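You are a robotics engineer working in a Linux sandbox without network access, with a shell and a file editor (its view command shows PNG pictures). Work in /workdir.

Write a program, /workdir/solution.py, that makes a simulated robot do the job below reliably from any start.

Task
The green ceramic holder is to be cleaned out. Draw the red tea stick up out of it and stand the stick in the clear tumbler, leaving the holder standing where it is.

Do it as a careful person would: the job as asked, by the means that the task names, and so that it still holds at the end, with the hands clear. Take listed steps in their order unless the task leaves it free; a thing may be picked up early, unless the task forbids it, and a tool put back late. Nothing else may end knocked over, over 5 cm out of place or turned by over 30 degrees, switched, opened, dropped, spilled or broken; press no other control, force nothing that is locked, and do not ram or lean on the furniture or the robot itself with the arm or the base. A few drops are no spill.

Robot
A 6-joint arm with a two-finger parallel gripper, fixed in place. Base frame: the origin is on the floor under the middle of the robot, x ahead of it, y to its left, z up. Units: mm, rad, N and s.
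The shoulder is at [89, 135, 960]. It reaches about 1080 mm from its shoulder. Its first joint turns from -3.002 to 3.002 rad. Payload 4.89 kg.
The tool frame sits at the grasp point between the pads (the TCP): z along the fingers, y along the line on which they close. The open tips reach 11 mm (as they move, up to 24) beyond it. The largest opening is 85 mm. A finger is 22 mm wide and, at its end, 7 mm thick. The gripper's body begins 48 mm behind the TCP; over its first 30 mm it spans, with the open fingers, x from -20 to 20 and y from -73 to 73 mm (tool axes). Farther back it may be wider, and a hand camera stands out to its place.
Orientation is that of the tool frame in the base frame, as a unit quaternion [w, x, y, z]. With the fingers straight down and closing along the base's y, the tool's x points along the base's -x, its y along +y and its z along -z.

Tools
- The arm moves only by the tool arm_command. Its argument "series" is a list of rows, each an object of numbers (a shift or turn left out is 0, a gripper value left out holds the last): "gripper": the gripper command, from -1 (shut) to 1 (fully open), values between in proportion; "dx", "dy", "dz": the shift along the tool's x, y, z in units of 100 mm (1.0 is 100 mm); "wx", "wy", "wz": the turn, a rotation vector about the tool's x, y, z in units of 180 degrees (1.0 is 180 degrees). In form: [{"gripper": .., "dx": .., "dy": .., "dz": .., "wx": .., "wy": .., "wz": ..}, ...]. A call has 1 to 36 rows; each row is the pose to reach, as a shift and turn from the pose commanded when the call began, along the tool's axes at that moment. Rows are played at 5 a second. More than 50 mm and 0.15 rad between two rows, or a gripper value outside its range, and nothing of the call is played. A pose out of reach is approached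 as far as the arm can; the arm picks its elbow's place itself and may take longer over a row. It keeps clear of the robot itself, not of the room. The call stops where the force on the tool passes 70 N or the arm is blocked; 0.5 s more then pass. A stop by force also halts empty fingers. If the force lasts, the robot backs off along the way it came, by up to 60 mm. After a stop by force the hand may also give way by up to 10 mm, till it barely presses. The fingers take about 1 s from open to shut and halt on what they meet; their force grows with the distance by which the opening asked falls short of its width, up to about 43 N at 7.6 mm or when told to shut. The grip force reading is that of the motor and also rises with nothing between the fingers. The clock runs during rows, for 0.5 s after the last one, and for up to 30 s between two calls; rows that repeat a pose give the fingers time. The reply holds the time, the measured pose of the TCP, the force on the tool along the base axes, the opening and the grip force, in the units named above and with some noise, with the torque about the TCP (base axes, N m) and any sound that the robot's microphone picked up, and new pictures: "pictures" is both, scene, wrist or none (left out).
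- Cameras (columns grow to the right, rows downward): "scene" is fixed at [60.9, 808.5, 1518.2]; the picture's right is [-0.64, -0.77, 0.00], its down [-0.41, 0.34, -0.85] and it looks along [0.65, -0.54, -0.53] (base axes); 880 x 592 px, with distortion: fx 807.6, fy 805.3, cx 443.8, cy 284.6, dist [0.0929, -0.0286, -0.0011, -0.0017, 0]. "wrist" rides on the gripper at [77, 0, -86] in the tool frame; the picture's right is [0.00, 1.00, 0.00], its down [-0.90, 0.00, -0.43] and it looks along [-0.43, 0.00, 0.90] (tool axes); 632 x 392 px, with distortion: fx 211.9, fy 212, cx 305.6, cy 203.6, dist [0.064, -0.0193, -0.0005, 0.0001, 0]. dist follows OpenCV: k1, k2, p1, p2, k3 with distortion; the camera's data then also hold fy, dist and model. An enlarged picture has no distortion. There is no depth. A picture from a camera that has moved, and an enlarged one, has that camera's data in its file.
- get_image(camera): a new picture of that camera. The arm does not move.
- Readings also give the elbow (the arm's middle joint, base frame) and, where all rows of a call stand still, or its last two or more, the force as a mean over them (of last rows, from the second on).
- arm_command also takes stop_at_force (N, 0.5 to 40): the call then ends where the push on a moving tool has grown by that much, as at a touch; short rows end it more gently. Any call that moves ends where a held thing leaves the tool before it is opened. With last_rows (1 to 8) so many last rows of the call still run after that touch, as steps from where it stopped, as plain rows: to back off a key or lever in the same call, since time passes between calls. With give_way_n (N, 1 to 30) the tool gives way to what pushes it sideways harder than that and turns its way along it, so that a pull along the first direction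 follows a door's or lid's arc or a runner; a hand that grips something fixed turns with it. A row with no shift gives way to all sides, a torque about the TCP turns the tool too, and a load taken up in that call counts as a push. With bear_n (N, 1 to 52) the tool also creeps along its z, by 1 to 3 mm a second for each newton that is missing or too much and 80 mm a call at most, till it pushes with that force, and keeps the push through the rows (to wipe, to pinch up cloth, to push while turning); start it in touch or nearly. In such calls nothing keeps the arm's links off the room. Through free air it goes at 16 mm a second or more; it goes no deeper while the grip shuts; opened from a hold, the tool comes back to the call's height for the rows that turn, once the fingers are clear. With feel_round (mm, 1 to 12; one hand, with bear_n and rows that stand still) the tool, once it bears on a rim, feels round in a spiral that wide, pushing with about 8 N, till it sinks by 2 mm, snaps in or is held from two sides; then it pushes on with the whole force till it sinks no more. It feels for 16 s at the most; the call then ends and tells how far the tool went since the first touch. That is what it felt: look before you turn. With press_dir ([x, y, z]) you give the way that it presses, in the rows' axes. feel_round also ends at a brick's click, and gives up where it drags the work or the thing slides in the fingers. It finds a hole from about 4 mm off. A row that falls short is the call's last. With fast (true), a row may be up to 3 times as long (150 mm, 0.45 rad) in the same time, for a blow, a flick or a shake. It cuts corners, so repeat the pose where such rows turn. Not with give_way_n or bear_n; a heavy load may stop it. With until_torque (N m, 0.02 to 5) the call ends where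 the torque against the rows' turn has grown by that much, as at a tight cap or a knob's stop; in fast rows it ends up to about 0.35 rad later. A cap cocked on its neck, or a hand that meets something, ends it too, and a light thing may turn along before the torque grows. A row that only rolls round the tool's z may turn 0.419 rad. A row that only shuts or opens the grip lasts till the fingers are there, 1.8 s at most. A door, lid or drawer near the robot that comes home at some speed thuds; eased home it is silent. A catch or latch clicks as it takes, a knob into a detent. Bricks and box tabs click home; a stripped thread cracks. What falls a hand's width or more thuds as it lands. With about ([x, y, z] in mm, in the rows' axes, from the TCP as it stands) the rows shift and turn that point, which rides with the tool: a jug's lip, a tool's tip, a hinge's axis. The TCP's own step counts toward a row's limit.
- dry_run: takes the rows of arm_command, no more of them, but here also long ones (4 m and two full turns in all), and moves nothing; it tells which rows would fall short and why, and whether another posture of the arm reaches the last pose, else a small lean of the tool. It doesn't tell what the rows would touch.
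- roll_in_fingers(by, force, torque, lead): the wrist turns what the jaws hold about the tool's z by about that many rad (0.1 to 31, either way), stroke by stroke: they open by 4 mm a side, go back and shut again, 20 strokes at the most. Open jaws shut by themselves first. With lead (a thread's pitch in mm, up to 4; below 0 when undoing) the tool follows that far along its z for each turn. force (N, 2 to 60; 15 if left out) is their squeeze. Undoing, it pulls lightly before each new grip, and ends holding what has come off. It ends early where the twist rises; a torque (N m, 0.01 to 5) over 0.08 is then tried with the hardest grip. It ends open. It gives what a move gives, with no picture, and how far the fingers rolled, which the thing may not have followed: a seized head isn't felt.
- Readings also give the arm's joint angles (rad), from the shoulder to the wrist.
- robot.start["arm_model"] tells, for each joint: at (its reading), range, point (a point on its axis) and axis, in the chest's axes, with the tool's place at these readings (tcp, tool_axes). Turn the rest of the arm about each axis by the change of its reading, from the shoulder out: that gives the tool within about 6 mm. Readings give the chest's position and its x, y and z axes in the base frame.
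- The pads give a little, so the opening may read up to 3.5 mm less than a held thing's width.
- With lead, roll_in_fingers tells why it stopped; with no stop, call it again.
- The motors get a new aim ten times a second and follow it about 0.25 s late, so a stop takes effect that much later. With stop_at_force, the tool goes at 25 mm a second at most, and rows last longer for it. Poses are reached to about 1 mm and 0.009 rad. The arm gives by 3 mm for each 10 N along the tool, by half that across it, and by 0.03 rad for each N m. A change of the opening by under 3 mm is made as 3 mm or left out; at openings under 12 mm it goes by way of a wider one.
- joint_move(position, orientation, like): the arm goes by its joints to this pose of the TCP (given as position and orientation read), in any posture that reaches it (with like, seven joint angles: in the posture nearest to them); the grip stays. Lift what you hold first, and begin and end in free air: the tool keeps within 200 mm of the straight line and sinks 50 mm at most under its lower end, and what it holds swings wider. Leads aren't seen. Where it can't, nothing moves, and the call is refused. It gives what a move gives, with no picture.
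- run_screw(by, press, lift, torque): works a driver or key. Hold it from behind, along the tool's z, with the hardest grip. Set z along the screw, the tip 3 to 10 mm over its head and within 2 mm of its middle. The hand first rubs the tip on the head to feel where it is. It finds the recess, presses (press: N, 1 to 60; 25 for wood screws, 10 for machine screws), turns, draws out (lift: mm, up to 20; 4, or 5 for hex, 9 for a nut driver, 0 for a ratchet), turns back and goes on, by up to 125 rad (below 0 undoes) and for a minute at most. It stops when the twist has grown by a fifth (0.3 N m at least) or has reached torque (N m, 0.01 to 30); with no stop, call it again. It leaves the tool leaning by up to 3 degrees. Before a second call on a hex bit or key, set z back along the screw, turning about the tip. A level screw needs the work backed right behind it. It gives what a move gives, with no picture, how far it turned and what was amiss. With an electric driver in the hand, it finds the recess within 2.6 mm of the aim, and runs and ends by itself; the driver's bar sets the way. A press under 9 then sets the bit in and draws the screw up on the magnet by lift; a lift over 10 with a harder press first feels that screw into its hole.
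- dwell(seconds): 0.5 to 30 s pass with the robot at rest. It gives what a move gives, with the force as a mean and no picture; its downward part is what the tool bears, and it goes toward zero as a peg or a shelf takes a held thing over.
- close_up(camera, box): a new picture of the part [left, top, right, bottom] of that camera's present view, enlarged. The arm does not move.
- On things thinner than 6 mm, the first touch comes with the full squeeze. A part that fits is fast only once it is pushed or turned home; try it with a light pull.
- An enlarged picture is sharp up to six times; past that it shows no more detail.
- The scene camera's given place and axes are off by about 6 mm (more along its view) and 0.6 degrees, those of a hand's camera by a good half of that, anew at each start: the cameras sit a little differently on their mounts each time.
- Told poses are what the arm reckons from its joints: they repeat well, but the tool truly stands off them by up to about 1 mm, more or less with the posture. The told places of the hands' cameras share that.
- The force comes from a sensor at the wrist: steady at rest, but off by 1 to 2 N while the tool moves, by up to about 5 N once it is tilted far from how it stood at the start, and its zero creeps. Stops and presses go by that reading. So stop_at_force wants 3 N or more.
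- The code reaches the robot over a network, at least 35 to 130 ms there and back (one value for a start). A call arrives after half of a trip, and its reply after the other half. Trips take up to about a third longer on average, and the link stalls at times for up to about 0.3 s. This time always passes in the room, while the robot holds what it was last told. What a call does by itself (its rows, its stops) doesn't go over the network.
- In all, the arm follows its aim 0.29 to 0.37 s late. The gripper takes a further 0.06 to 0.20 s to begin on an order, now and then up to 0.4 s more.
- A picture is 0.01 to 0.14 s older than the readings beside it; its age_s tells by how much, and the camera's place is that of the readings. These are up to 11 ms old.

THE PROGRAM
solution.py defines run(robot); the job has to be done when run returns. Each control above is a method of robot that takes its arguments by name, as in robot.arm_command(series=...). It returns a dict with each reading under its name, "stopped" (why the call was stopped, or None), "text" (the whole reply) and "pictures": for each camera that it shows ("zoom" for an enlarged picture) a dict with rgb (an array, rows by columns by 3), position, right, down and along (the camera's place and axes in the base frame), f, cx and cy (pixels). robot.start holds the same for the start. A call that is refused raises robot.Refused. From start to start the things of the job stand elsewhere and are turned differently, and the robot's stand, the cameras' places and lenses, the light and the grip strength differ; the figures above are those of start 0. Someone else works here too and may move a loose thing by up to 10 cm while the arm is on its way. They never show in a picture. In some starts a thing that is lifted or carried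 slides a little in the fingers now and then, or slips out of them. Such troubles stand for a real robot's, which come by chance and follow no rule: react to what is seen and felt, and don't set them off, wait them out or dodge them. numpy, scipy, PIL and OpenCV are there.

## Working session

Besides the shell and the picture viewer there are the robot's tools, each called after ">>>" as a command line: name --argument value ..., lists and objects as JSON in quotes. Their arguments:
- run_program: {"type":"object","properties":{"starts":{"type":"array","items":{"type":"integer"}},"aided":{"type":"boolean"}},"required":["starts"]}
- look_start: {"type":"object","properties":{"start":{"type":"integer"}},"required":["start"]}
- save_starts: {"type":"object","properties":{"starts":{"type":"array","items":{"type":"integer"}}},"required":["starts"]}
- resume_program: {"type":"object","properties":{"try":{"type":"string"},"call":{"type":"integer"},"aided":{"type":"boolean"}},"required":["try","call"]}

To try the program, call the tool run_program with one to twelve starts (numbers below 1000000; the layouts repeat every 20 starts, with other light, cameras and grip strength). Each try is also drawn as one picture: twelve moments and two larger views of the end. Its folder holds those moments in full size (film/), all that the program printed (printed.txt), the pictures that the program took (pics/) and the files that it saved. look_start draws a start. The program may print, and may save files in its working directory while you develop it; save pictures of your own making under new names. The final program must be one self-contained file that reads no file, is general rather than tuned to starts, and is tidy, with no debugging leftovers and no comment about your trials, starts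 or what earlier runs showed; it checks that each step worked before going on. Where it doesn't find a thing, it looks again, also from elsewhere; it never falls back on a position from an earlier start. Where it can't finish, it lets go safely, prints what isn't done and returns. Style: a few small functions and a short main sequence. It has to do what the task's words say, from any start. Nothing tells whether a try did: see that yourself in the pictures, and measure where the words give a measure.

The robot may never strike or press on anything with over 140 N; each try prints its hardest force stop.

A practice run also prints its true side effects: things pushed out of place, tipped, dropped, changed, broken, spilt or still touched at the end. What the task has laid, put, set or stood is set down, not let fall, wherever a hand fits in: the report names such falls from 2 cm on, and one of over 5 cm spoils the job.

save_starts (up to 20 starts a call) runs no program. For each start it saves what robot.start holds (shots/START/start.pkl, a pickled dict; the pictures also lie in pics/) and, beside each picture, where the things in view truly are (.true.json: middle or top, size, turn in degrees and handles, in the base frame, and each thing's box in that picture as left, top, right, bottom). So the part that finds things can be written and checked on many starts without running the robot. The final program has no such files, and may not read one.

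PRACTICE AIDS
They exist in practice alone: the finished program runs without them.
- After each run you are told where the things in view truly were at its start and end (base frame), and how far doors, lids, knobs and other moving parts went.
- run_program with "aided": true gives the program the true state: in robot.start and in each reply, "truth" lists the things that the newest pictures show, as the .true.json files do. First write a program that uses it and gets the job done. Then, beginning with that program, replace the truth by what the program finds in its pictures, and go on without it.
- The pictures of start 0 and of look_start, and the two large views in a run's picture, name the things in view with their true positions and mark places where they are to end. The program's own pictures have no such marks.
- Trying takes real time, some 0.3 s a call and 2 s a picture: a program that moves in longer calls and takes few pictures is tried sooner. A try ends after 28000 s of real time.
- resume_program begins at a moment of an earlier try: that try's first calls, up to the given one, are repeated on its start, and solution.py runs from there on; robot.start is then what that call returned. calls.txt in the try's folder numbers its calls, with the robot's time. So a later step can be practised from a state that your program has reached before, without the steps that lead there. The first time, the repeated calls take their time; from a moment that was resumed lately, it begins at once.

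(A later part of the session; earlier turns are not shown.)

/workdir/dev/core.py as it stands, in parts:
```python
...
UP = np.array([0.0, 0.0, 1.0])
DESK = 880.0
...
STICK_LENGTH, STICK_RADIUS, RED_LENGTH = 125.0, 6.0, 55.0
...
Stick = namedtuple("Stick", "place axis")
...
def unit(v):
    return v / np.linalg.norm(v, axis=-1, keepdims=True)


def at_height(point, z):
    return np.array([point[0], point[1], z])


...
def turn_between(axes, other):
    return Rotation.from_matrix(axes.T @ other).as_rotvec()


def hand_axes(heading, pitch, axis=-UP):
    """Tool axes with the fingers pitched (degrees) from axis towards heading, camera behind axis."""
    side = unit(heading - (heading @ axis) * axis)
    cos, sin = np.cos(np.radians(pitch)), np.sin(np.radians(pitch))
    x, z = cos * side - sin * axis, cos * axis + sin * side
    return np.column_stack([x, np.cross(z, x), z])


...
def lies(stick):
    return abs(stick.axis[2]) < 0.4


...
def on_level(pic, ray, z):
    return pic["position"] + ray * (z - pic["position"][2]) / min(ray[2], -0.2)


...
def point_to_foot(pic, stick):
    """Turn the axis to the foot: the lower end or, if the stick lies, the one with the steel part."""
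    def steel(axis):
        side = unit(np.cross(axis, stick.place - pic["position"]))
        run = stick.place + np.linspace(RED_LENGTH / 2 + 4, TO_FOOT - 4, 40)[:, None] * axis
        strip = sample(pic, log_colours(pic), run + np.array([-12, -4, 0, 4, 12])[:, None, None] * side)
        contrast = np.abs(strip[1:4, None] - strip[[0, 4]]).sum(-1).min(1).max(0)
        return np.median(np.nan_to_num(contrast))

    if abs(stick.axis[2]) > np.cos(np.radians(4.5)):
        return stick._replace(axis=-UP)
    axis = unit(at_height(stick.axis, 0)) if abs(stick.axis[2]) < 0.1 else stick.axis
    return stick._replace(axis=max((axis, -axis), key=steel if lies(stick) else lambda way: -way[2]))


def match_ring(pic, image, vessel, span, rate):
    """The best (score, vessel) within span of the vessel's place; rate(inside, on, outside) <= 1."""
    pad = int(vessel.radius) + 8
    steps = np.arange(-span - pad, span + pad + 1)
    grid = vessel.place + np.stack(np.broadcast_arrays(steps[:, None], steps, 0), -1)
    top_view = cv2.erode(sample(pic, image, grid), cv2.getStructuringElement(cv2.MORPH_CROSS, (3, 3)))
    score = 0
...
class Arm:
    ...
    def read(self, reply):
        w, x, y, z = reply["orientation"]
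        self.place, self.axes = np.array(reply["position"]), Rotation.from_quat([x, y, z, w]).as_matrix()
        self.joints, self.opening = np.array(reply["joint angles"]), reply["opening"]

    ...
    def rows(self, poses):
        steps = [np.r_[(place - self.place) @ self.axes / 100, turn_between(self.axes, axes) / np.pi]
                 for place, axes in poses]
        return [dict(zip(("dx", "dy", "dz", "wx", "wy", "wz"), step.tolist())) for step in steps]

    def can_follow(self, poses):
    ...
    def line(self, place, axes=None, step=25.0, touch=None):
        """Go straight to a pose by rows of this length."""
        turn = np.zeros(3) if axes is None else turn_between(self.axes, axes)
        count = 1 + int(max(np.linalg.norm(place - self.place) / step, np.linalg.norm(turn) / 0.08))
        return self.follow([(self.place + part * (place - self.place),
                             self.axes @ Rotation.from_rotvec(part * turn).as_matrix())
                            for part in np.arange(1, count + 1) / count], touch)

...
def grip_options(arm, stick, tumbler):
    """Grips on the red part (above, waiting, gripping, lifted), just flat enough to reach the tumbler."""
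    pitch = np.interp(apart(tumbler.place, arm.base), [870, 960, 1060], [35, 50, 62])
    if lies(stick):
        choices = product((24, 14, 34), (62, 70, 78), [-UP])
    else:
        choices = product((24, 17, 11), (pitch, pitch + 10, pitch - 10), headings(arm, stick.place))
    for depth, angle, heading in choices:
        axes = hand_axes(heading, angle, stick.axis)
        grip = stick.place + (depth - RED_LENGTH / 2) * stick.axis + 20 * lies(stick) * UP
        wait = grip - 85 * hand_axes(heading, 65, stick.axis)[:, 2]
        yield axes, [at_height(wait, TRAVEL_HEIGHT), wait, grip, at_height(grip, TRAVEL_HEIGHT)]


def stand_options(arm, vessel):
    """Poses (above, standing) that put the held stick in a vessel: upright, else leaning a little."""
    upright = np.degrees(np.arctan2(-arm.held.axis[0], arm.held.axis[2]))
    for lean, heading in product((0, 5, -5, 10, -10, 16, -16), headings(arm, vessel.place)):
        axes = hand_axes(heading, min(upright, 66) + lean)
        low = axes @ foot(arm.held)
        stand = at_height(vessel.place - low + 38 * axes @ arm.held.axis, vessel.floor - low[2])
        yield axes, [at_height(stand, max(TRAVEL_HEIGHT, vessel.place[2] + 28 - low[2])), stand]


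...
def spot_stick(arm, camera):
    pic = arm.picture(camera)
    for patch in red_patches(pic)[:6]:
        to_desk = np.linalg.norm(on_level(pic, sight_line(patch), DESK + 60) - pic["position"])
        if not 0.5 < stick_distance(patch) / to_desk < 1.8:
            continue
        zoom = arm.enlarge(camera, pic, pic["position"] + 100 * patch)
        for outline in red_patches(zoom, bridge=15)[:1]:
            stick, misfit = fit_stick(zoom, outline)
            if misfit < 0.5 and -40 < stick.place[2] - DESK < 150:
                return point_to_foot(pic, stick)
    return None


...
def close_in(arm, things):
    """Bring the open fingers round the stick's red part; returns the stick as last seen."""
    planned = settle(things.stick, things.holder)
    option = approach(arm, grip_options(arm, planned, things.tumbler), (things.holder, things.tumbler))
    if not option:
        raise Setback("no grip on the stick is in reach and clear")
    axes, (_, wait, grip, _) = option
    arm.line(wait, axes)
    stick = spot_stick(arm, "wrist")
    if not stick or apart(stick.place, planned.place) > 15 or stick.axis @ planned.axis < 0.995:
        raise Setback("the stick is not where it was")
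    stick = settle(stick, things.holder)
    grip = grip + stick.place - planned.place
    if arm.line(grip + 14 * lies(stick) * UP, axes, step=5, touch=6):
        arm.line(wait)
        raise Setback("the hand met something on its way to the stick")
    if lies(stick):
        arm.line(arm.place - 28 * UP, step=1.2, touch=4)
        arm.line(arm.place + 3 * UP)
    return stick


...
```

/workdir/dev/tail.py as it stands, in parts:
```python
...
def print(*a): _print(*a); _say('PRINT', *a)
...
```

>>> run_program --starts '[14,17,18,19,20,21,23,25,26,27,28,29]' --aided true

```text
start 14: the program ran to its end; ended at 47 s after 46 calls; force stops 0; side effects: none; picture: runs/010_start14/film.png
truly, at the start (base frame, mm): tea stick middle [530.0, 648.0, 946.0], turned -119.0 degrees; tumbler middle [680.0, 515.0, 924.0], turned -40.0 degrees; tea stick holder middle [537.0, 660.0, 915.0], turned -119.0 degrees
truly, at the end (base frame, mm): tea stick middle [680.0, 513.0, 954.0], turned -133.0 degrees; tumbler middle [680.0, 515.0, 924.0], turned -40.0 degrees; tea stick holder middle [537.0, 660.0, 915.0], turned -119.0 degrees; mug middle [325.0, 770.0, 928.0], turned -110.0 degrees; mug middle [195.0, 770.0, 928.0], turned -75.0 degrees; teaspoon middle [260.0, 853.0, 891.0], turned 0.0 degrees; night light middle [740.0, 817.0, 901.0], turned 96.0 degrees; coaster middle [485.0, 910.0, 883.0], turned -75.0 degrees
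The stick stands in the tumbler.

start 17: the program ran to its end; ended at 47 s after 46 calls; force stops 0; side effects: none; picture: runs/010_start17/film.png
truly, at the start (base frame, mm): tea stick middle [556.0, 659.0, 946.0], turned -87.0 degrees; tumbler middle [779.0, 598.0, 924.0], turned -134.0 degrees; tea stick holder middle [555.0, 673.0, 915.0], turned -87.0 degrees
truly, at the end (base frame, mm): tea stick middle [781.0, 594.0, 954.0], turned -101.0 degrees; tumbler middle [779.0, 598.0, 924.0], turned -133.0 degrees; tea stick holder middle [555.0, 673.0, 915.0], turned -87.0 degrees; night light middle [640.0, 767.0, 901.0], turned 96.0 degrees; mug middle [225.0, 720.0, 928.0], turned -110.0 degrees; sponge middle [510.0, 860.0, 895.0]; top drawer middle [516.0, 544.0, 702.0], slid to 0.0 (shut 0.0, open 370.0); coaster middle [385.0, 860.0, 883.0], turned -75.0 degrees
truly, parts that move: top drawer slides from 0 (shut) to 370 (open) mm: 0 at the start, 0 to 0 on the way, 0 at the end; spray bottle trigger turns from 0 (shut) to 20 (open) degrees: -0 at the start, -0 to -0 on the way, -0 at the end
The stick stands in the tumbler.

start 18: the program ran to its end; ended at 52 s after 47 calls; force stops 0; side effects: none; picture: runs/010_start18/film.png
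truly, at the start (base frame, mm): tea stick middle [554.0, 695.0, 946.0], turned 120.0 degrees; tumbler middle [474.0, 434.0, 924.0], turned 147.0 degrees; tea stick holder middle [561.0, 683.0, 915.0], turned 120.0 degrees
truly, at the end (base frame, mm): tea stick middle [473.0, 436.0, 954.0], turned 120.0 degrees; tumbler middle [474.0, 434.0, 924.0], turned 147.0 degrees; tea stick holder middle [561.0, 683.0, 915.0], turned 120.0 degrees; mug middle [275.0, 770.0, 928.0], turned -110.0 degrees; night light middle [690.0, 817.0, 901.0], turned 96.0 degrees; top drawer middle [566.0, 594.0, 702.0], slid to 0.0 (shut 0.0, open 370.0); sponge middle [560.0, 910.0, 895.0]; coaster middle [435.0, 910.0, 883.0], turned -75.0 degrees
truly, parts that move: top drawer slides from 0 (shut) to 370 (open) mm: 0 at the start, 0 to 0 on the way, 0 at the end
The stick stands in the tumbler.

start 19: the program ran to its end; ended at 48 s after 47 calls; force stops 0; side effects: none; picture: runs/010_start19/film.png
truly, at the start (base frame, mm): tea stick middle [321.0, 481.0, 946.0], turned 11.0 degrees; tumbler middle [572.0, 580.0, 924.0], turned -148.0 degrees; tea stick holder middle [307.0, 478.0, 915.0], turned 11.0 degrees
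truly, at the end (base frame, mm): tea stick middle [574.0, 577.0, 954.0], turned -19.0 degrees; tumbler middle [572.0, 580.0, 924.0], turned -147.0 degrees; tea stick holder middle [307.0, 478.0, 915.0], turned 11.0 degrees; mug middle [325.0, 670.0, 928.0], turned -110.0 degrees; mug middle [195.0, 670.0, 928.0], turned -75.0 degrees
truly, parts that move: kettle switch turns from 0 (shut) to 14 (open) degrees: 0 at the start, 0 to 0 on the way, 0 at the end
The stick stands in the tumbler.

start 20: the program ran to its end; ended at 52 s after 51 calls; force stops 0; side effects: none; picture: runs/010_start20/film.png
truly, at the start (base frame, mm): tea stick middle [627.0, 413.0, 946.0], turned 158.0 degrees; tumbler middle [684.0, 618.0, 924.0], turned -62.0 degrees; tea stick holder middle [640.0, 408.0, 915.0], turned 158.0 degrees
truly, at the end (base frame, mm): tea stick middle [684.0, 617.0, 954.0], turned 167.0 degrees; tumbler middle [684.0, 618.0, 924.0], turned -62.0 degrees; tea stick holder middle [640.0, 408.0, 915.0], turned 158.0 degrees
truly, parts that move: top drawer slides from 0 (shut) to 370 (open) mm: 0 at the start, 0 to 0 on the way, 0 at the end
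The stick stands in the tumbler.

start 21: the program ran to its end; ended at 51 s after 46 calls; force stops 0; side effects: none; picture: runs/010_start21/film.png
truly, at the start (base frame, mm): tea stick middle [482.0, 710.0, 946.0], turned -68.0 degrees; tumbler middle [848.0, 616.0, 924.0], turned -24.0 degrees; tea stick holder middle [477.0, 723.0, 915.0], turned -68.0 degrees
truly, at the end (base frame, mm): tea stick middle [846.0, 614.0, 954.0], turned -89.0 degrees; tumbler middle [848.0, 616.0, 924.0], turned -24.0 degrees; tea stick holder middle [477.0, 723.0, 915.0], turned -68.0 degrees; mug middle [325.0, 720.0, 928.0], turned -110.0 degrees; mug middle [195.0, 720.0, 928.0], turned -75.0 degrees; teaspoon middle [260.0, 803.0, 891.0], turned 0.0 degrees; coaster middle [485.0, 860.0, 883.0], turned -75.0 degrees; tea tray middle [260.0, 815.0, 889.0], turned -90.0 degrees; teaspoon middle [260.0, 835.0, 891.0], turned 0.0 degrees; sponge middle [610.0, 860.0, 895.0]; sugar dish middle [325.0, 915.0, 906.0], turned -90.0 degrees; night light middle [740.0, 767.0, 901.0], turned 96.0 degrees; spray bottle trigger middle [590.0, 993.0, 1105.0], turned to -0.0 degrees (shut 0.0, open 20.0); top drawer middle [616.0, 544.0, 702.0], slid to 0.0 (shut 0.0, open 370.0)
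truly, parts that move: top drawer slides from 0 (shut) to 370 (open) mm: 0 at the start, 0 to 0 on the way, 0 at the end; spray bottle trigger turns from 0 (shut) to 20 (open) degrees: -0 at the start, -0 to -0 on the way, -0 at the end
The stick stands in the tumbler.

start 23: the program ran to its end; ended at 49 s after 46 calls; force stops 0; side effects: none; picture: runs/010_start23/film.png
truly, at the start (base frame, mm): tea stick middle [673.0, 493.0, 946.0], turned 5.0 degrees; tumbler middle [541.0, 441.0, 924.0], turned -44.0 degrees; tea stick holder middle [659.0, 492.0, 915.0], turned 5.0 degrees
truly, at the end (base frame, mm): tea stick middle [536.0, 444.0, 954.0], turned 10.0 degrees; tumbler middle [541.0, 441.0, 924.0], turned -44.0 degrees; tea stick holder middle [659.0, 492.0, 915.0], turned 5.0 degrees
truly, parts that move: top drawer slides from 0 (shut) to 370 (open) mm: 0 at the start, 0 to 0 on the way, 0 at the end
The stick stands in the tumbler.

start 25: the program ran to its end; ended at 45 s after 46 calls; force stops 0; side effects: none; picture: runs/010_start25/film.png
truly, at the start (base frame, mm): tea stick middle [476.0, 424.0, 946.0], turned -152.0 degrees; tumbler middle [690.0, 444.0, 924.0], turned 161.0 degrees; tea stick holder middle [488.0, 430.0, 915.0], turned -152.0 degrees
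truly, at the end (base frame, mm): tea stick middle [693.0, 442.0, 954.0], turned -172.0 degrees; tumbler middle [690.0, 444.0, 924.0], turned 161.0 degrees; tea stick holder middle [488.0, 430.0, 915.0], turned -152.0 degrees
truly, parts that move: top drawer slides from 0 (shut) to 370 (open) mm: 0 at the start, 0 to 0 on the way, 0 at the end
The stick stands in the tumbler.

start 26: the program ran to its end; ended at 50 s after 46 calls; force stops 0; side effects: none; picture: runs/010_start26/film.png
truly, at the start (base frame, mm): tea stick middle [333.0, 529.0, 946.0], turned 24.0 degrees; tumbler middle [514.0, 380.0, 924.0], turned -36.0 degrees; tea stick holder middle [320.0, 523.0, 915.0], turned 24.0 degrees; mug middle [145.0, 720.0, 928.0], turned -75.0 degrees; kettle lid middle [-114.0, 781.0, 1095.0], turned to -0.0 degrees (shut 0.0, open 82.0); kettle switch middle [-62.0, 683.0, 918.0], turned to 0.0 degrees (shut 0.0, open 14.0); mug middle [275.0, 720.0, 928.0], turned -110.0 degrees; kettle middle [-86.0, 780.0, 994.0], turned 0.0 degrees; teaspoon middle [210.0, 803.0, 891.0], turned 0.0 degrees
truly, at the end (base frame, mm): tea stick middle [519.0, 380.0, 954.0], turned 1.0 degrees; tumbler middle [514.0, 380.0, 924.0], turned -36.0 degrees; tea stick holder middle [320.0, 523.0, 915.0], turned 24.0 degrees; mug middle [275.0, 720.0, 928.0], turned -110.0 degrees; mug middle [145.0, 720.0, 928.0], turned -75.0 degrees
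truly, parts that move: kettle lid turns from 0 (shut) to 82 (open) degrees: -0 at the start, -0 to -0 on the way, -0 at the end; kettle switch turns from 0 (shut) to 14 (open) degrees: 0 at the start, 0 to 0 on the way, 0 at the end; top drawer slides from 0 (shut) to 370 (open) mm: 0 at the start, 0 to 0 on the way, 0 at the end
The stick stands in the tumbler.

start 27: the program ran to its end; ended at 48 s after 46 calls; force stops 0; side effects: none; picture: runs/010_start27/film.png
truly, at the start (base frame, mm): tea stick middle [552.0, 634.0, 946.0], turned -169.0 degrees; tumbler middle [727.0, 376.0, 924.0], turned 69.0 degrees; tea stick holder middle [566.0, 637.0, 915.0], turned -169.0 degrees
truly, at the end (base frame, mm): tea stick middle [723.0, 381.0, 954.0], turned 169.0 degrees; tumbler middle [727.0, 376.0, 924.0], turned 69.0 degrees; tea stick holder middle [566.0, 637.0, 915.0], turned -169.0 degrees; mug middle [275.0, 720.0, 928.0], turned -110.0 degrees; night light middle [690.0, 767.0, 901.0], turned 96.0 degrees; sponge middle [560.0, 860.0, 895.0]; coaster middle [435.0, 860.0, 883.0], turned -75.0 degrees; teaspoon middle [210.0, 803.0, 891.0], turned 0.0 degrees
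truly, parts that move: top drawer slides from 0 (shut) to 370 (open) mm: 0 at the start, 0 to 0 on the way, 0 at the end
The stick stands in the tumbler.

start 28: the program ran to its end; ended at 47 s after 46 calls; force stops 0; side effects: none; picture: runs/010_start28/film.png
truly, at the start (base frame, mm): tea stick middle [536.0, 519.0, 946.0], turned 126.0 degrees; tumbler middle [650.0, 682.0, 924.0], turned 0.0 degrees; tea stick holder middle [544.0, 508.0, 915.0], turned 126.0 degrees
truly, at the end (base frame, mm): tea stick middle [653.0, 682.0, 954.0], turned 128.0 degrees; tumbler middle [650.0, 682.0, 924.0], turned 0.0 degrees; tea stick holder middle [544.0, 508.0, 915.0], turned 126.0 degrees; mug middle [325.0, 720.0, 928.0], turned -110.0 degrees
The stick stands in the tumbler.

start 29: the program ran to its end; ended at 56 s after 50 calls; force stops 0; side effects: none; picture: runs/010_start29/film.png
truly, at the start (base frame, mm): tea stick middle [157.0, 442.0, 946.0], turned 157.0 degrees; tumbler middle [608.0, 667.0, 924.0], turned 8.0 degrees; tea stick holder middle [170.0, 437.0, 915.0], turned 157.0 degrees
truly, at the end (base frame, mm): tea stick middle [610.0, 664.0, 954.0], turned 84.0 degrees; tumbler middle [608.0, 667.0, 924.0], turned 8.0 degrees; tea stick holder middle [170.0, 437.0, 915.0], turned 157.0 degrees
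truly, parts that move: kettle switch turns from 0 (shut) to 14 (open) degrees: 0 at the start, 0 to 0 on the way, 0 at the end; top drawer slides from 0 (shut) to 370 (open) mm: 0 at the start, 0 to 0 on the way, 0 at the end; spray bottle trigger turns from 0 (shut) to 20 (open) degrees: -0 at the start, -0 to -0 on the way, -0 at the end
The stick stands in the tumbler.
```

```bash
cd /workdir; cut -c1-170 runs/010_start20/log.txt | head -40
```

```text
1 arm 1  1.6 [463.7, 76.1, 1180.2] [-0.2, -0.3, 0.1] 40.3  ('tea s', [627.0, 413.0, 946.0], 0)
2 get_image {'camera': 'scene'}
   match_tumbler (1.0, array([675.8 , 613.19, 968.  ]))
3 close_up {'camera': 'scene', 'box': [165, 368, 311, 483]}
   match_tumbler (1.0, array([674.8 , 613.19, 968.  ]))
4 get_image {'camera': 'scene'}
5 close_up {'camera': 'scene', 'box': [351, 275, 498, 373]}
   fit_stick (array([ 387.86,  610.15, 1368.84]), array([ 0.41, -0.58, -0.7 ]), 0.5)
6 close_up {'camera': 'scene', 'box': [159, 49, 305, 147]}
   fit_stick (array([2178.58, -398.78,  121.66]), array([ 0.76, -0.34, -0.55]), 0.25)
7 dry_run every row is in reach
8 arm 27  9.5 [427.0, 116.1, 1200.1] [1.5, 0.6, 0.1] 40.3  ('tea s', [627.0, 413.0, 946.0], 0)
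   approach (array([ 0.45,  0.54, -0.71]), array([ 427.13,  116.74, 1200.  ]))
9 get_image {'camera': 'wrist'}
10 close_up {'camera': 'wrist', 'box': [235, 57, 340, 123]}
   fit_stick (array([625.03, 410.53, 981.01]), array([ 0., -0., -1.]), 0.06)
   point_to_foot [-0. -0. -1.]
11 dry_run every row is in reach
12 arm 9  12.5 [541.2, 317.8, 1100.5] [1.8, 0.3, 1.1] 40.3  ('tea s', [627.0, 413.0, 946.0], 0)
   approach (array([ 0.47,  0.53, -0.71]), array([ 541.11,  317.35, 1100.  ]))
13 get_image {'camera': 'wrist'}
14 close_up {'camera': 'wrist', 'box': [253, 131, 358, 197]}
   fit_stick (array([626.36, 411.7 , 981.  ]), array([-0.  , -0.01, -1.  ]), 0.05)
   point_to_foot [-0. -0. -1.]
15 get_image {'camera': 'wrist'}
   match_holder (0.8, array([637.36, 405.7 , 950.  ]))
16 get_image {'camera': 'wrist'}
   match_tumbler (0.61, array([680.85, 614.13, 968.  ]))
17 close_up {'camera': 'wrist', 'box': [192, 30, 297, 98]}
   match_tumbler (0.89, array([680.85, 613.13, 968.  ]))
18 dry_run every row is in reach
19 arm 2  14.4 [574.9, 354.7, 1099.4] [1.4, -0.1, 0.6] 40.3  ('tea s', [627.0, 413.0, 946.0], 0)
   approach (array([ 0.39,  0.43, -0.81]), array([ 626.36,  411.7 , 1100.  ]))
20 arm 4  16.0 [574.8, 354.4, 1021.0] [1.4, 0.3, 1.2] 40.3  ('tea s', [627.0, 413.0, 946.0], 0)
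21 get_image {'camera': 'wrist'}
22 close_up {'camera': 'wrist', 'box': [253, 118, 358, 186]}
   fit_stick (array([626.14, 411.87, 982.66]), array([ 0.,  0., -1.]), 0.04)
   point_to_foot [-0. -0. -1.]
23 arm 18 6 20.6 [626.2, 411.8, 985.0] [1.8, 0.6, 1.2] 40.3  ('tea s', [627.0, 413.0, 946.0], 0)
24 arm 1  22.4 [626.2, 411.8, 985.0] [1.9, 0.6, 1.2] 12.2  ('tea s', [627.0, 413.0, 947.0], 0)
```

>>> run_program --starts '[30,31,32,34,35,36,37,38,39,40,41,42]' --aided true

```text
start 30: the program ran to its end; ended at 47 s after 46 calls; force stops 0; side effects: none; picture: runs/011_start30/film.png
truly, at the start (base frame, mm): tea stick middle [589.0, 414.0, 946.0], turned -119.0 degrees; tumbler middle [702.0, 645.0, 924.0], turned -21.0 degrees; tea stick holder middle [596.0, 426.0, 915.0], turned -119.0 degrees
truly, at the end (base frame, mm): tea stick middle [703.0, 646.0, 954.0], turned -114.0 degrees; tumbler middle [702.0, 645.0, 924.0], turned -21.0 degrees; tea stick holder middle [596.0, 426.0, 915.0], turned -119.0 degrees
truly, parts that move: top drawer slides from 0 (shut) to 370 (open) mm: 0 at the start, 0 to 0 on the way, 0 at the end
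The stick stands in the tumbler.

start 31: the program ran to its end; ended at 46 s after 46 calls; force stops 0; side effects: none; picture: runs/011_start31/film.png
truly, at the start (base frame, mm): tea stick middle [596.0, 436.0, 946.0], turned -5.0 degrees; tumbler middle [688.0, 440.0, 924.0], turned -89.0 degrees; tea stick holder middle [582.0, 437.0, 915.0], turned -5.0 degrees
truly, at the end (base frame, mm): tea stick middle [689.0, 444.0, 954.0], turned -9.0 degrees; tumbler middle [688.0, 440.0, 924.0], turned -89.0 degrees; tea stick holder middle [582.0, 437.0, 915.0], turned -5.0 degrees
truly, parts that move: top drawer slides from 0 (shut) to 370 (open) mm: 0 at the start, 0 to 0 on the way, 0 at the end
The stick stands in the tumbler.

start 32: the program ran to its end; ended at 51 s after 46 calls; force stops 0; side effects: none; picture: runs/011_start32/film.png
truly, at the start (base frame, mm): tea stick middle [285.0, 527.0, 946.0], turned 42.0 degrees; tumbler middle [755.0, 626.0, 924.0], turned 64.0 degrees; tea stick holder middle [274.0, 518.0, 915.0], turned 42.0 degrees
truly, at the end (base frame, mm): tea stick middle [760.0, 625.0, 954.0], turned 9.0 degrees; tumbler middle [755.0, 626.0, 924.0], turned 64.0 degrees; tea stick holder middle [274.0, 518.0, 915.0], turned 42.0 degrees; mug middle [325.0, 770.0, 928.0], turned -110.0 degrees
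truly, parts that move: kettle switch turns from 0 (shut) to 14 (open) degrees: 0 at the start, 0 to 0 on the way, 0 at the end
The stick stands in the tumbler.

start 34: the program ran to its end; ended at 49 s after 46 calls; force stops 0; side effects: none; picture: runs/011_start34/film.png
truly, at the start (base frame, mm): tea stick middle [530.0, 648.0, 946.0], turned -119.0 degrees; tumbler middle [680.0, 515.0, 924.0], turned -40.0 degrees; tea stick holder middle [537.0, 660.0, 915.0], turned -119.0 degrees; kettle lid middle [-64.0, 831.0, 1095.0], turned to -0.0 degrees (shut 0.0, open 82.0)
truly, at the end (base frame, mm): tea stick middle [680.0, 515.0, 954.0], turned -132.0 degrees; tumbler middle [680.0, 515.0, 924.0], turned -40.0 degrees; tea stick holder middle [537.0, 660.0, 915.0], turned -119.0 degrees; mug middle [325.0, 770.0, 928.0], turned -110.0 degrees; mug middle [195.0, 770.0, 928.0], turned -75.0 degrees; top drawer middle [616.0, 594.0, 702.0], slid to 0.0 (shut 0.0, open 370.0); teaspoon middle [260.0, 853.0, 891.0], turned 0.0 degrees; night light middle [740.0, 817.0, 901.0], turned 96.0 degrees; coaster middle [485.0, 910.0, 883.0], turned -75.0 degrees
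truly, parts that move: kettle lid turns from 0 (shut) to 82 (open) degrees: -0 at the start, -0 to -0 on the way, -0 at the end; top drawer slides from 0 (shut) to 370 (open) mm: 0 at the start, 0 to 0 on the way, 0 at the end; spray bottle trigger turns from 0 (shut) to 20 (open) degrees: -0 at the start, -0 to -0 on the way, -0 at the end
The stick stands in the tumbler.

start 35: the program ran to its end; ended at 49 s after 46 calls; force stops 0; side effects: none; picture: runs/011_start35/film.png
truly, at the start (base frame, mm): tea stick middle [661.0, 571.0, 946.0], turned 99.0 degrees; tumbler middle [627.0, 454.0, 924.0], turned -160.0 degrees; tea stick holder middle [663.0, 557.0, 915.0], turned 99.0 degrees
truly, at the end (base frame, mm): tea stick middle [627.0, 456.0, 954.0], turned 94.0 degrees; tumbler middle [627.0, 454.0, 924.0], turned -160.0 degrees; tea stick holder middle [663.0, 557.0, 915.0], turned 99.0 degrees; night light middle [740.0, 717.0, 901.0], turned 96.0 degrees; mug middle [325.0, 670.0, 928.0], turned -110.0 degrees; sponge middle [610.0, 810.0, 895.0]; coaster middle [485.0, 810.0, 883.0], turned -75.0 degrees
truly, parts that move: top drawer slides from 0 (shut) to 370 (open) mm: 0 at the start, 0 to 0 on the way, 0 at the end
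The stick stands in the tumbler.

start 36: the program ran to its end; ended at 45 s after 46 calls; force stops 0; side effects: none; picture: runs/011_start36/film.png
truly, at the start (base frame, mm): tea stick middle [651.0, 425.0, 946.0], turned -71.0 degrees; tumbler middle [699.0, 533.0, 924.0], turned 94.0 degrees; tea stick holder middle [646.0, 438.0, 915.0], turned -71.0 degrees
truly, at the end (base frame, mm): tea stick middle [699.0, 536.0, 954.0], turned -67.0 degrees; tumbler middle [699.0, 533.0, 924.0], turned 94.0 degrees; tea stick holder middle [646.0, 438.0, 915.0], turned -71.0 degrees
truly, parts that move: top drawer slides from 0 (shut) to 370 (open) mm: 0 at the start, 0 to 0 on the way, 0 at the end
The stick stands in the tumbler.

start 37: the program ran to its end; ended at 50 s after 46 calls; force stops 0; side effects: none; picture: runs/011_start37/film.png
truly, at the start (base frame, mm): tea stick middle [556.0, 659.0, 946.0], turned -87.0 degrees; tumbler middle [779.0, 598.0, 924.0], turned -134.0 degrees; tea stick holder middle [555.0, 673.0, 915.0], turned -87.0 degrees
truly, at the end (base frame, mm): tea stick middle [780.0, 598.0, 954.0], turned -101.0 degrees; tumbler middle [779.0, 598.0, 924.0], turned -134.0 degrees; tea stick holder middle [555.0, 673.0, 915.0], turned -87.0 degrees; night light middle [640.0, 767.0, 901.0], turned 96.0 degrees; mug middle [225.0, 720.0, 928.0], turned -110.0 degrees; sponge middle [510.0, 860.0, 895.0]; coaster middle [385.0, 860.0, 883.0], turned -75.0 degrees
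truly, parts that move: top drawer slides from 0 (shut) to 370 (open) mm: 0 at the start, 0 to 0 on the way, 0 at the end
The stick stands in the tumbler.

start 38: the program ran to its end; ended at 49 s after 46 calls; force stops 0; side effects: none; picture: runs/011_start38/film.png
truly, at the start (base frame, mm): tea stick middle [554.0, 695.0, 946.0], turned 120.0 degrees; tumbler middle [474.0, 434.0, 924.0], turned 147.0 degrees; tea stick holder middle [561.0, 683.0, 915.0], turned 120.0 degrees
truly, at the end (base frame, mm): tea stick middle [475.0, 434.0, 954.0], turned 120.0 degrees; tumbler middle [474.0, 434.0, 924.0], turned 147.0 degrees; tea stick holder middle [561.0, 683.0, 915.0], turned 120.0 degrees; mug middle [275.0, 770.0, 928.0], turned -110.0 degrees; night light middle [690.0, 817.0, 901.0], turned 96.0 degrees; top drawer middle [566.0, 594.0, 702.0], slid to 0.0 (shut 0.0, open 370.0); sponge middle [560.0, 910.0, 895.0]; coaster middle [435.0, 910.0, 883.0], turned -75.0 degrees
truly, parts that move: top drawer slides from 0 (shut) to 370 (open) mm: 0 at the start, 0 to 0 on the way, 0 at the end
The stick stands in the tumbler.

start 39: the program ran to its end; ended at 45 s after 46 calls; force stops 0; side effects: none; picture: runs/011_start39/film.png
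truly, at the start (base frame, mm): tea stick middle [321.0, 481.0, 946.0], turned 11.0 degrees; tumbler middle [572.0, 580.0, 924.0], turned -148.0 degrees; tea stick holder middle [307.0, 478.0, 915.0], turned 11.0 degrees; kettle lid middle [-64.0, 731.0, 1095.0], turned to -0.0 degrees (shut 0.0, open 82.0); kettle switch middle [-12.0, 633.0, 918.0], turned to 0.0 degrees (shut 0.0, open 14.0); kettle middle [-36.0, 730.0, 994.0], turned 0.0 degrees; mug middle [195.0, 670.0, 928.0], turned -75.0 degrees; kettle base middle [-68.0, 730.0, 891.0], turned 0.0 degrees
truly, at the end (base frame, mm): tea stick middle [576.0, 578.0, 954.0], turned -19.0 degrees; tumbler middle [572.0, 580.0, 924.0], turned -148.0 degrees; tea stick holder middle [307.0, 478.0, 915.0], turned 11.0 degrees; mug middle [325.0, 670.0, 928.0], turned -110.0 degrees; mug middle [195.0, 670.0, 928.0], turned -75.0 degrees
truly, parts that move: kettle lid turns from 0 (shut) to 82 (open) degrees: -0 at the start, -0 to -0 on the way, -0 at the end; kettle switch turns from 0 (shut) to 14 (open) degrees: 0 at the start, 0 to 0 on the way, 0 at the end
The stick stands in the tumbler.

start 40: the program ran to its end; ended at 50 s after 46 calls; force stops 0; side effects: none; picture: runs/011_start40/film.png
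truly, at the start (base frame, mm): tea stick middle [627.0, 413.0, 946.0], turned 158.0 degrees; tumbler middle [684.0, 618.0, 924.0], turned -62.0 degrees; tea stick holder middle [640.0, 408.0, 915.0], turned 158.0 degrees
truly, at the end (base frame, mm): tea stick middle [685.0, 618.0, 954.0], turned 167.0 degrees; tumbler middle [684.0, 618.0, 924.0], turned -62.0 degrees; tea stick holder middle [640.0, 408.0, 915.0], turned 158.0 degrees
The stick stands in the tumbler.

start 41: the program ran to its end; ended at 48 s after 46 calls; force stops 0; side effects: none; picture: runs/011_start41/film.png
truly, at the start (base frame, mm): tea stick middle [482.0, 710.0, 946.0], turned -68.0 degrees; tumbler middle [848.0, 616.0, 924.0], turned -24.0 degrees; tea stick holder middle [477.0, 723.0, 915.0], turned -68.0 degrees
truly, at the end (base frame, mm): tea stick middle [849.0, 619.0, 954.0], turned -89.0 degrees; tumbler middle [848.0, 616.0, 924.0], turned -24.0 degrees; tea stick holder middle [477.0, 723.0, 915.0], turned -68.0 degrees; mug middle [325.0, 720.0, 928.0], turned -110.0 degrees; mug middle [195.0, 720.0, 928.0], turned -75.0 degrees; teaspoon middle [260.0, 803.0, 891.0], turned 0.0 degrees; coaster middle [485.0, 860.0, 883.0], turned -75.0 degrees; tea tray middle [260.0, 815.0, 889.0], turned -90.0 degrees; teaspoon middle [260.0, 835.0, 891.0], turned 0.0 degrees; sponge middle [610.0, 860.0, 895.0]; sugar dish middle [325.0, 915.0, 906.0], turned -90.0 degrees; night light middle [740.0, 767.0, 901.0], turned 96.0 degrees
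truly, parts that move: top drawer slides from 0 (shut) to 370 (open) mm: 0 at the start, 0 to 0 on the way, 0 at the end
The stick stands in the tumbler.

start 42: the program ran to its end; ended at 51 s after 47 calls; force stops 0; side effects: none; picture: runs/011_start42/film.png
truly, at the start (base frame, mm): tea stick middle [630.0, 191.0, 946.0], turned -16.0 degrees; tumbler middle [1117.0, -28.0, 924.0], turned 78.0 degrees; tea stick holder middle [617.0, 195.0, 915.0], turned -16.0 degrees; kettle lid middle [506.0, 668.0, 1095.0], turned to -0.0 degrees (shut 0.0, open 82.0); kettle switch middle [474.0, 563.0, 918.0], turned to 0.0 degrees (shut 0.0, open 14.0); kettle middle [526.0, 648.0, 994.0], turned -45.0 degrees; mug middle [647.0, 442.0, 928.0], turned -120.0 degrees; kettle base middle [503.0, 670.0, 891.0], turned -45.0 degrees
truly, at the end (base frame, mm): tea stick middle [1124.0, -34.0, 954.0], turned -109.0 degrees; tumbler middle [1117.0, -28.0, 924.0], turned 78.0 degrees; tea stick holder middle [617.0, 195.0, 915.0], turned -16.0 degrees; mug middle [739.0, 350.0, 928.0], turned -155.0 degrees; mug middle [647.0, 442.0, 928.0], turned -120.0 degrees
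truly, parts that move: kettle lid turns from 0 (shut) to 82 (open) degrees: -0 at the start, -0 to -0 on the way, -0 at the end; kettle switch turns from 0 (shut) to 14 (open) degrees: 0 at the start, 0 to 0 on the way, 0 at the end; spray bottle trigger turns from 0 (shut) to 20 (open) degrees: -0 at the start, -0 to -0 on the way, -0 at the end
The stick stands in the tumbler.
```

```bash
cd /workdir; cut -c1-200 runs/011_start42/log.txt | grep -v -E "get_image|close_up"; for d in runs/01[01]_*; do echo -n "$d "; grep "^[0-9]* arm" $d/log.txt | tail -1 | sed 's/.*(/(/'; done
```

```text
1 arm 1  1.5 [340.4, 395.2, 1193.4] [0.0, 0.1, -0.1] 40.0  ('tea s', [630.0, 191.0, 946.0], 0)
   match_tumbler (1.0, array([1115.35,  -31.14,  968.  ]))
   match_tumbler (1.0, array([1115.35,  -31.14,  968.  ]))
   fit_stick (array([629.01, 177.73, 992.45]), array([-0.01, -0.01, -1.  ]), 0.08)
   point_to_foot [-0. -0. -1.]
6 dry_run every row is in reach
7 arm 30  9.5 [534.7, 114.6, 1103.1] [0.2, -1.0, 0.1] 40.0  ('tea s', [630.0, 191.0, 946.0], 0)
8 arm 1  10.3 [535.6, 104.9, 1100.1] [-0.2, -0.8, 0.5] 40.0  ('tea s', [630.0, 191.0, 946.0], 0)
   approach (array([ 0.56,  0.44, -0.71]), array([ 535.57,  104.1 , 1100.  ]))
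   fit_stick (array([631.6 , 184.61, 985.62]), array([ 0.01, -0.01, -1.  ]), 0.05)
   point_to_foot [-0. -0. -1.]
   match_holder (0.83, array([617.6 , 189.61, 950.  ]))
   match_tumbler (0.07, array([434.9 ,  65.96, 968.  ]))
   match_tumbler (0.11, array([435.9 ,  65.96, 968.  ]))
14 dry_run every row is in reach
15 arm 4  12.3 [571.4, 136.2, 1099.7] [0.0, -2.5, -0.1] 40.0  ('tea s', [630.0, 191.0, 946.0], 0)
   approach (array([ 0.69,  0.54, -0.48]), array([ 631.6 ,  184.61, 1100.  ]))
16 arm 4  13.8 [570.9, 138.1, 1021.2] [0.0, -2.1, 0.3] 40.0  ('tea s', [630.0, 191.0, 946.0], 0)
   fit_stick (array([627.15, 181.47, 989.87]), array([ 0.04,  0.02, -1.  ]), 0.07)
   point_to_foot [-0. -0. -1.]
19 arm 16 6 17.9 [627.1, 182.3, 985.1] [-0.3, -2.4, 0.3] 40.0  ('tea s', [630.0, 191.0, 946.0], 0)
20 arm 1  19.6 [627.0, 182.3, 985.0] [-0.4, -2.4, -0.1] 11.9  ('tea s', [633.0, 187.0, 947.0], 0)
21 arm 16 8 23.4 [627.4, 182.1, 1060.0] [0.2, -2.0, -0.3] 11.9  ('tea s', [633.0, 187.0, 1022.0], 0)
22 arm 2  24.5 [626.8, 181.8, 1100.1] [0.3, -1.7, -0.1] 11.9  ('tea s', [633.0, 187.0, 1062.0], 0)
23 dry_run every row is in reach
24 arm 13  27.8 [984.4, -55.3, 1100.3] [-0.6, -0.6, 0.5] 11.9  ('tea s', [978.0, -57.0, 1062.0], 15)
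   approach (array([ 0.7 ,  0.13, -0.71]), array([ 984.77,  -54.89, 1100.  ]))
   match_tumbler (0.98, array([1117.64,  -33.21,  968.  ]))
   match_tumbler (1.0, array([1117.64,  -34.21,  968.  ]))
27 dry_run every row is in reach
28 arm 5  29.7 [1118.1, -33.6, 1100.6] [-1.0, -1.8, 0.8] 11.9  ('tea s', [1123.0, -33.0, 1063.0], 2)
   approach (array([ 0.87,  0.16, -0.47]), array([1118.03,  -34.14,  993.  ]))
29 arm 1  30.6 [1118.1, -33.6, 1100.2] [-0.8, -1.4, 0.8] 11.9  ('tea s', [1123.0, -33.0, 1062.0], 2)
   match_tumbler (0.19, array([1113.73,  -31.43,  968.  ]))
   match_tumbler (0.21, array([1114.73,  -32.43,  968.  ]))
32 arm 19 6 35.3 [1117.8, -34.6, 1007.6] [-0.5, -1.4, 1.1] 11.9  ('tea s', [1122.0, -34.0, 969.0], 2)
33 arm 19 4 39.2 [1117.6, -34.6, 992.6] [-0.6, -1.8, 1.9] 11.9 stopped in row 17: the force on the tool changed by as much as was asked; the commanded pose now lies on the r ('tea s', [1122.0, -34.0, 
34 arm 4  41.1 [1117.6, -34.6, 992.3] [-0.6, -1.9, 1.0] 30.4  ('tea s', [1124.0, -34.0, 954.0], 0)
35 arm 6  43.0 [1117.6, -34.8, 1042.4] [-0.6, -1.6, 0.6] 30.4  ('tea s', [1124.0, -34.0, 954.0], 0)
36 arm 3  44.2 [1117.8, -35.7, 1100.3] [-0.8, -1.7, 0.8] 30.4  ('tea s', [1124.0, -34.0, 954.0], 0)
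37 arm 1  45.5 [1117.8, -35.8, 1100.5] [-0.7, -1.6, 0.7] 40.3  ('tea s', [1124.0, -34.0, 954.0], 0)
38 dry_run every row is in reach
39 arm 5  47.2 [976.7, -58.8, 1099.8] [-0.5, -1.0, 0.9] 40.3  ('tea s', [1124.0, -34.0, 954.0], 0)
   approach (array([ 0.7 ,  0.12, -0.71]), array([ 976.98,  -59.71, 1100.  ]))
   fit_stick (array([1123.46,  -40.08,  991.48]), array([-0.01, -0.01, -1.  ]), 0.07)
   point_to_foot [-0. -0. -1.]
   match_holder (-0.1, array([1091.46,  -29.08,  950.  ]))
   match_tumbler (0.81, array([1117.36,  -32.97,  968.  ]))
   match_tumbler (0.9, array([1117.36,  -33.97,  968.  ]))
PRINT The stick stands in the tumbler.
45 dry_run every row is in reach
46 arm 14  51.2 [509.6, 96.8, 1102.3] [0.1, -1.3, -0.2] 40.3  ('tea s', [1124.0, -34.0, 954.0], 0)
   approach (array([ 0.53,  0.46, -0.71]), array([ 509.56,   96.18, 1100.  ]))
   match_holder (0.9, array([617.6 , 188.61, 950.  ]))
runs/010_start14 ('tea s', [680.0, 513.0, 954.0], 0)
runs/010_start17 ('tea s', [781.0, 594.0, 954.0], 0)
runs/010_start18 ('tea s', [473.0, 436.0, 954.0], 0)
runs/010_start19 ('tea s', [574.0, 577.0, 954.0], 0)
runs/010_start20 ('tea s', [684.0, 617.0, 954.0], 0)
runs/010_start21 ('tea s', [846.0, 614.0, 954.0], 0)
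runs/010_start23 ('tea s', [536.0, 444.0, 954.0], 0)
runs/010_start25 ('tea s', [693.0, 442.0, 954.0], 0)
runs/010_start26 ('tea s', [519.0, 380.0, 954.0], 0)
runs/010_start27 ('tea s', [723.0, 381.0, 954.0], 0)
runs/010_start28 ('tea s', [653.0, 682.0, 954.0], 0)
runs/010_start29 ('tea s', [610.0, 664.0, 954.0], 0)
runs/011_start30 ('tea s', [703.0, 646.0, 954.0], 0)
runs/011_start31 ('tea s', [689.0, 444.0, 954.0], 0)
runs/011_start32 ('tea s', [760.0, 625.0, 954.0], 0)
runs/011_start34 ('tea s', [680.0, 515.0, 954.0], 0)
runs/011_start35 ('tea s', [627.0, 456.0, 954.0], 0)
runs/011_start36 ('tea s', [699.0, 536.0, 954.0], 0)
runs/011_start37 ('tea s', [780.0, 598.0, 954.0], 0)
runs/011_start38 ('tea s', [475.0, 434.0, 954.0], 0)
runs/011_start39 ('tea s', [576.0, 578.0, 954.0], 0)
runs/011_start40 ('tea s', [685.0, 618.0, 954.0], 0)
runs/011_start41 ('tea s', [849.0, 619.0, 954.0], 0)
runs/011_start42 ('tea s', [1124.0, -34.0, 954.0], 0)
```

View /workdir/runs/011_start42/film.png

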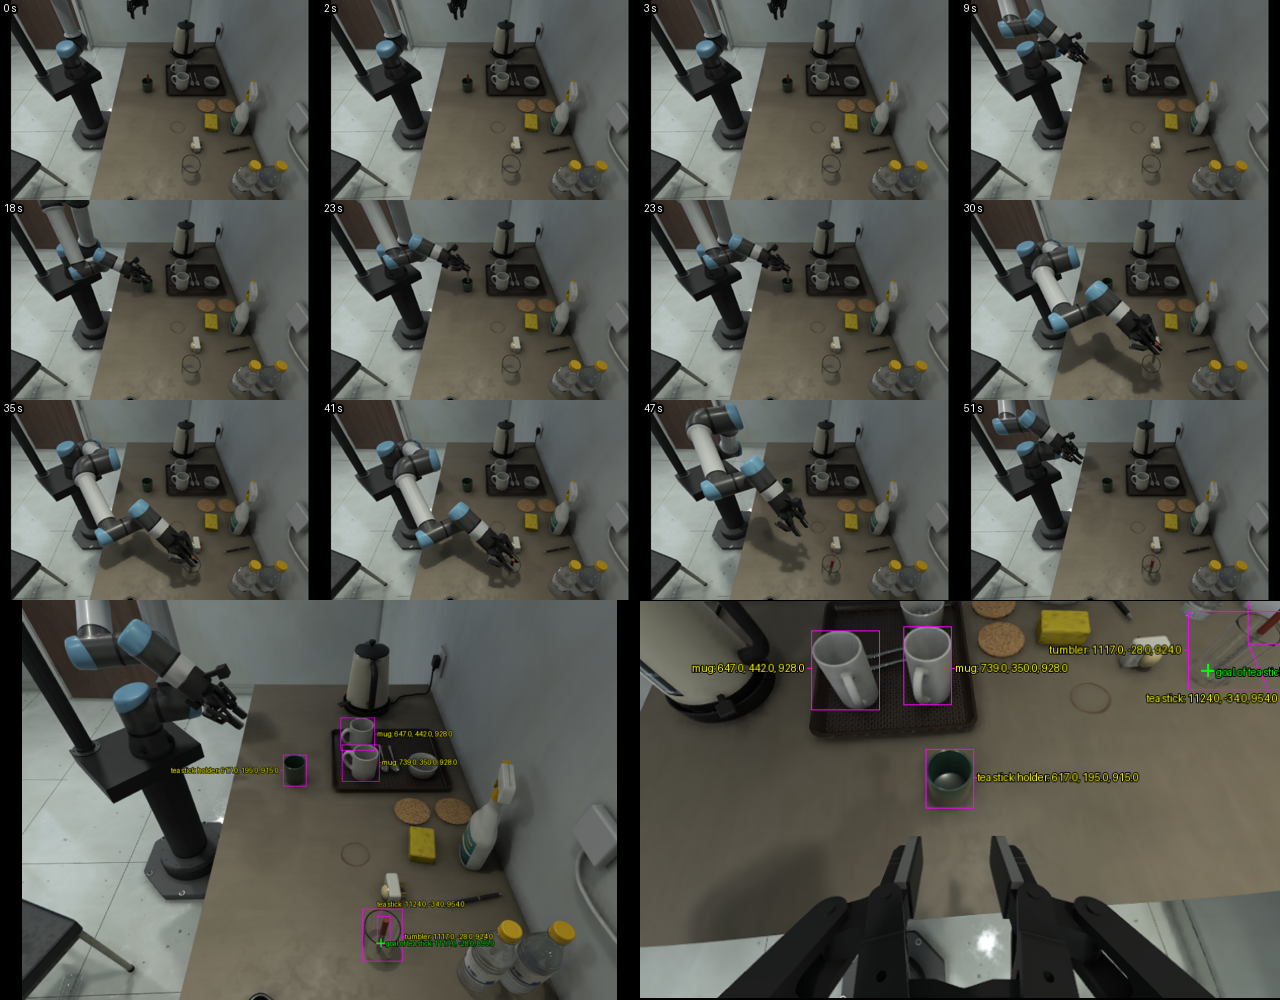

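```bash
cd /workdir; cat > solution.py <<'EOF'
import numpy as np
from scipy.spatial.transform import Rotation
def run(robot):
    s = robot.start
    print(s['joint angles'], s['arm_model']['range'] if 'arm_model' in s else None)
    q = s['joint angles'][6]
    sign = -1 if q > 0 else 1
    ang = np.linspace(0, 4.6, 17)[1:]
    for sg in (1, -1):
        wrapped = [{'wz': float(Rotation.from_rotvec([0, 0, sg * a]).as_rotvec()[2] / np.pi)} for a in ang]
        plain = [{'wz': float(sg * a / np.pi)} for a in ang]
        for name, rows in (('wrapped', wrapped), ('plain', plain)):
            try: print(sg, name, robot.dry_run(series=rows)['text'][:260])
            except robot.Refused as e: print(sg, name, 'refused', e)
EOF
sed -n 40,47p runs/009_start9/calls.txt | cut -c1-150
```

```text
40 46.5 s close_up
41 46.7 s get_image
42 46.8 s get_image
43 47.0 s close_up
44 47.3 s dry_run
45 47.4 s dry_run
46 48.3 s arm_command
47 48.4 s dry_run
```

>>> resume_program --try "runs/009_start9" --call 38 --aided true

```text
start 9: the program ran to its end; ended at 47 s after 4 calls; force stops 0; side effects: none; picture: runs/012_start9/film.png
truly, at the start (base frame, mm): tea stick middle [157.0, 442.0, 946.0], turned 157.0 degrees; tumbler middle [608.0, 667.0, 924.0], turned 8.0 degrees; tea stick holder middle [170.0, 437.0, 915.0], turned 157.0 degrees
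truly, at the end (base frame, mm): tea stick middle [441.0, 593.0, 886.0], turned 129.0 degrees; tumbler middle [608.0, 667.0, 924.0], turned 8.0 degrees; tea stick holder middle [170.0, 437.0, 915.0], turned 157.0 degrees; mug middle [225.0, 770.0, 928.0], turned -110.0 degrees
truly, parts that move: top drawer slides from 0 (shut) to 370 (open) mm: 0 at the start, 0 to 0 on the way, 0 at the end
[0.461, -0.136, 0.0, 2.15, 2.653, 1.086, 2.578] [[-2.96706, 2.96706], [-1.65806, 1.95477], [0.0, 0.0], [0.03491, 2.86234], [-1.15192, 4.76475], [-2.96706, 2.96706], [-3.05433, 3.05433]]
1 wrapped would fall short: row 2, 3, 4, 5, 6, 7, 8, 9, 10, 11 (row 2: joint 6 at its end (1 is at the shoulder); short by 1.0 mm and 0.087 rad; another posture of the arm reaches the last pose)
1 plain would fall short: row 2, 3, 4, 5, 6, 7, 8, 9, 10, 11, 12, 13 (row 2: joint 6 at its end (1 is at the shoulder); short by 1.0 mm and 0.087 rad; another posture of the arm reaches the last pose)
-1 wrapped would fall short: row 11, 12, 13, 14, 15, 16 (row 11: joint 6 at its end (1 is at the shoulder); short by 1.0 mm and 2.635 rad; another posture of the arm reaches the last pose)
-1 plain every row is in reach
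```

```bash
cd /workdir; python - <<'EOF'
p='dev/core.py'; s=open(p).read()
def rep(a,b):
    global s
    assert s.count(a)==1,(s.count(a),a); s=s.replace(a,b)
rep('''        steps = [np.r_[(place - self.place) @ self.axes / 100, turn_between(self.axes, axes) / np.pi]
                 for place, axes in poses]
        return [dict(zip(("dx", "dy", "dz", "wx", "wy", "wz"), step.tolist())) for step in steps]
''','''        """The poses as rows; their turns run on past half a revolution instead of flipping over."""
        rows, last = [], np.zeros(3)
        for place, axes in poses:
            turn = turn_between(self.axes, axes)
            last = turn if np.linalg.norm(turn - last) <= np.pi else turn - 2 * np.pi * unit(turn)
            step = np.r_[(place - self.place) @ self.axes / 100, last / np.pi]
            rows.append(dict(zip(("dx", "dy", "dz", "wx", "wy", "wz"), step.tolist())))
        return rows
''')
rep('''    if abs(stick.axis[2]) > np.cos(np.radians(4.5)):
        return stick._replace(axis=-UP)
    axis = unit(at_height(stick.axis, 0)) if abs(stick.axis[2]) < 0.1 else stick.axis
    return stick._replace(axis=max((axis, -axis), key=steel if lies(stick) else lambda way: -way[2]))
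''','''    if abs(stick.axis[2]) > np.cos(np.radians(4.5)):
        return stick._replace(axis=-UP)
    return stick._replace(axis=max((stick.axis, -stick.axis), key=steel if lies(stick) else lambda way: -way[2]))


def level_if_lying(pic, stick):
    """A stick that lies low is on the desk, which tells its distance better than its width does."""
    if not lies(stick) or stick.place[2] > DESK + 35:
        return stick
    place = on_level(pic, unit(stick.place - pic["position"]), DESK + STICK_RADIUS)
    return Stick(place, unit(np.cross(np.cross(stick.axis, stick.place - pic["position"]), UP)))
''')
rep("return point_to_foot(pic, stick)","return point_to_foot(pic, level_if_lying(pic, stick))")
rep("choices = product((24, 14, 34), (62, 70, 78), [-UP])","choices = product((24, 14, 34), (90, 80, 100), [-UP])")
rep("axes = hand_axes(heading, min(upright, 66) + lean)","axes = hand_axes(heading, max(min(upright, 66), upright - 18) + lean)")
rep("arm.line(arm.place + 3 * UP)","arm.line(arm.place + 2.5 * UP)")
open(p,'w').write(s)
EOF
cat > dev/mk.sh <<'EOF'
#!/bin/bash
cd /workdir; (cat dev/core.py; [ -n "$1" ] && sed "s/@KIND@/$1/" dev/stage.py; cat dev/tail.py) > solution.py
EOF
chmod +x dev/mk.sh; dev/mk.sh desk
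```

```text
(no output)
```

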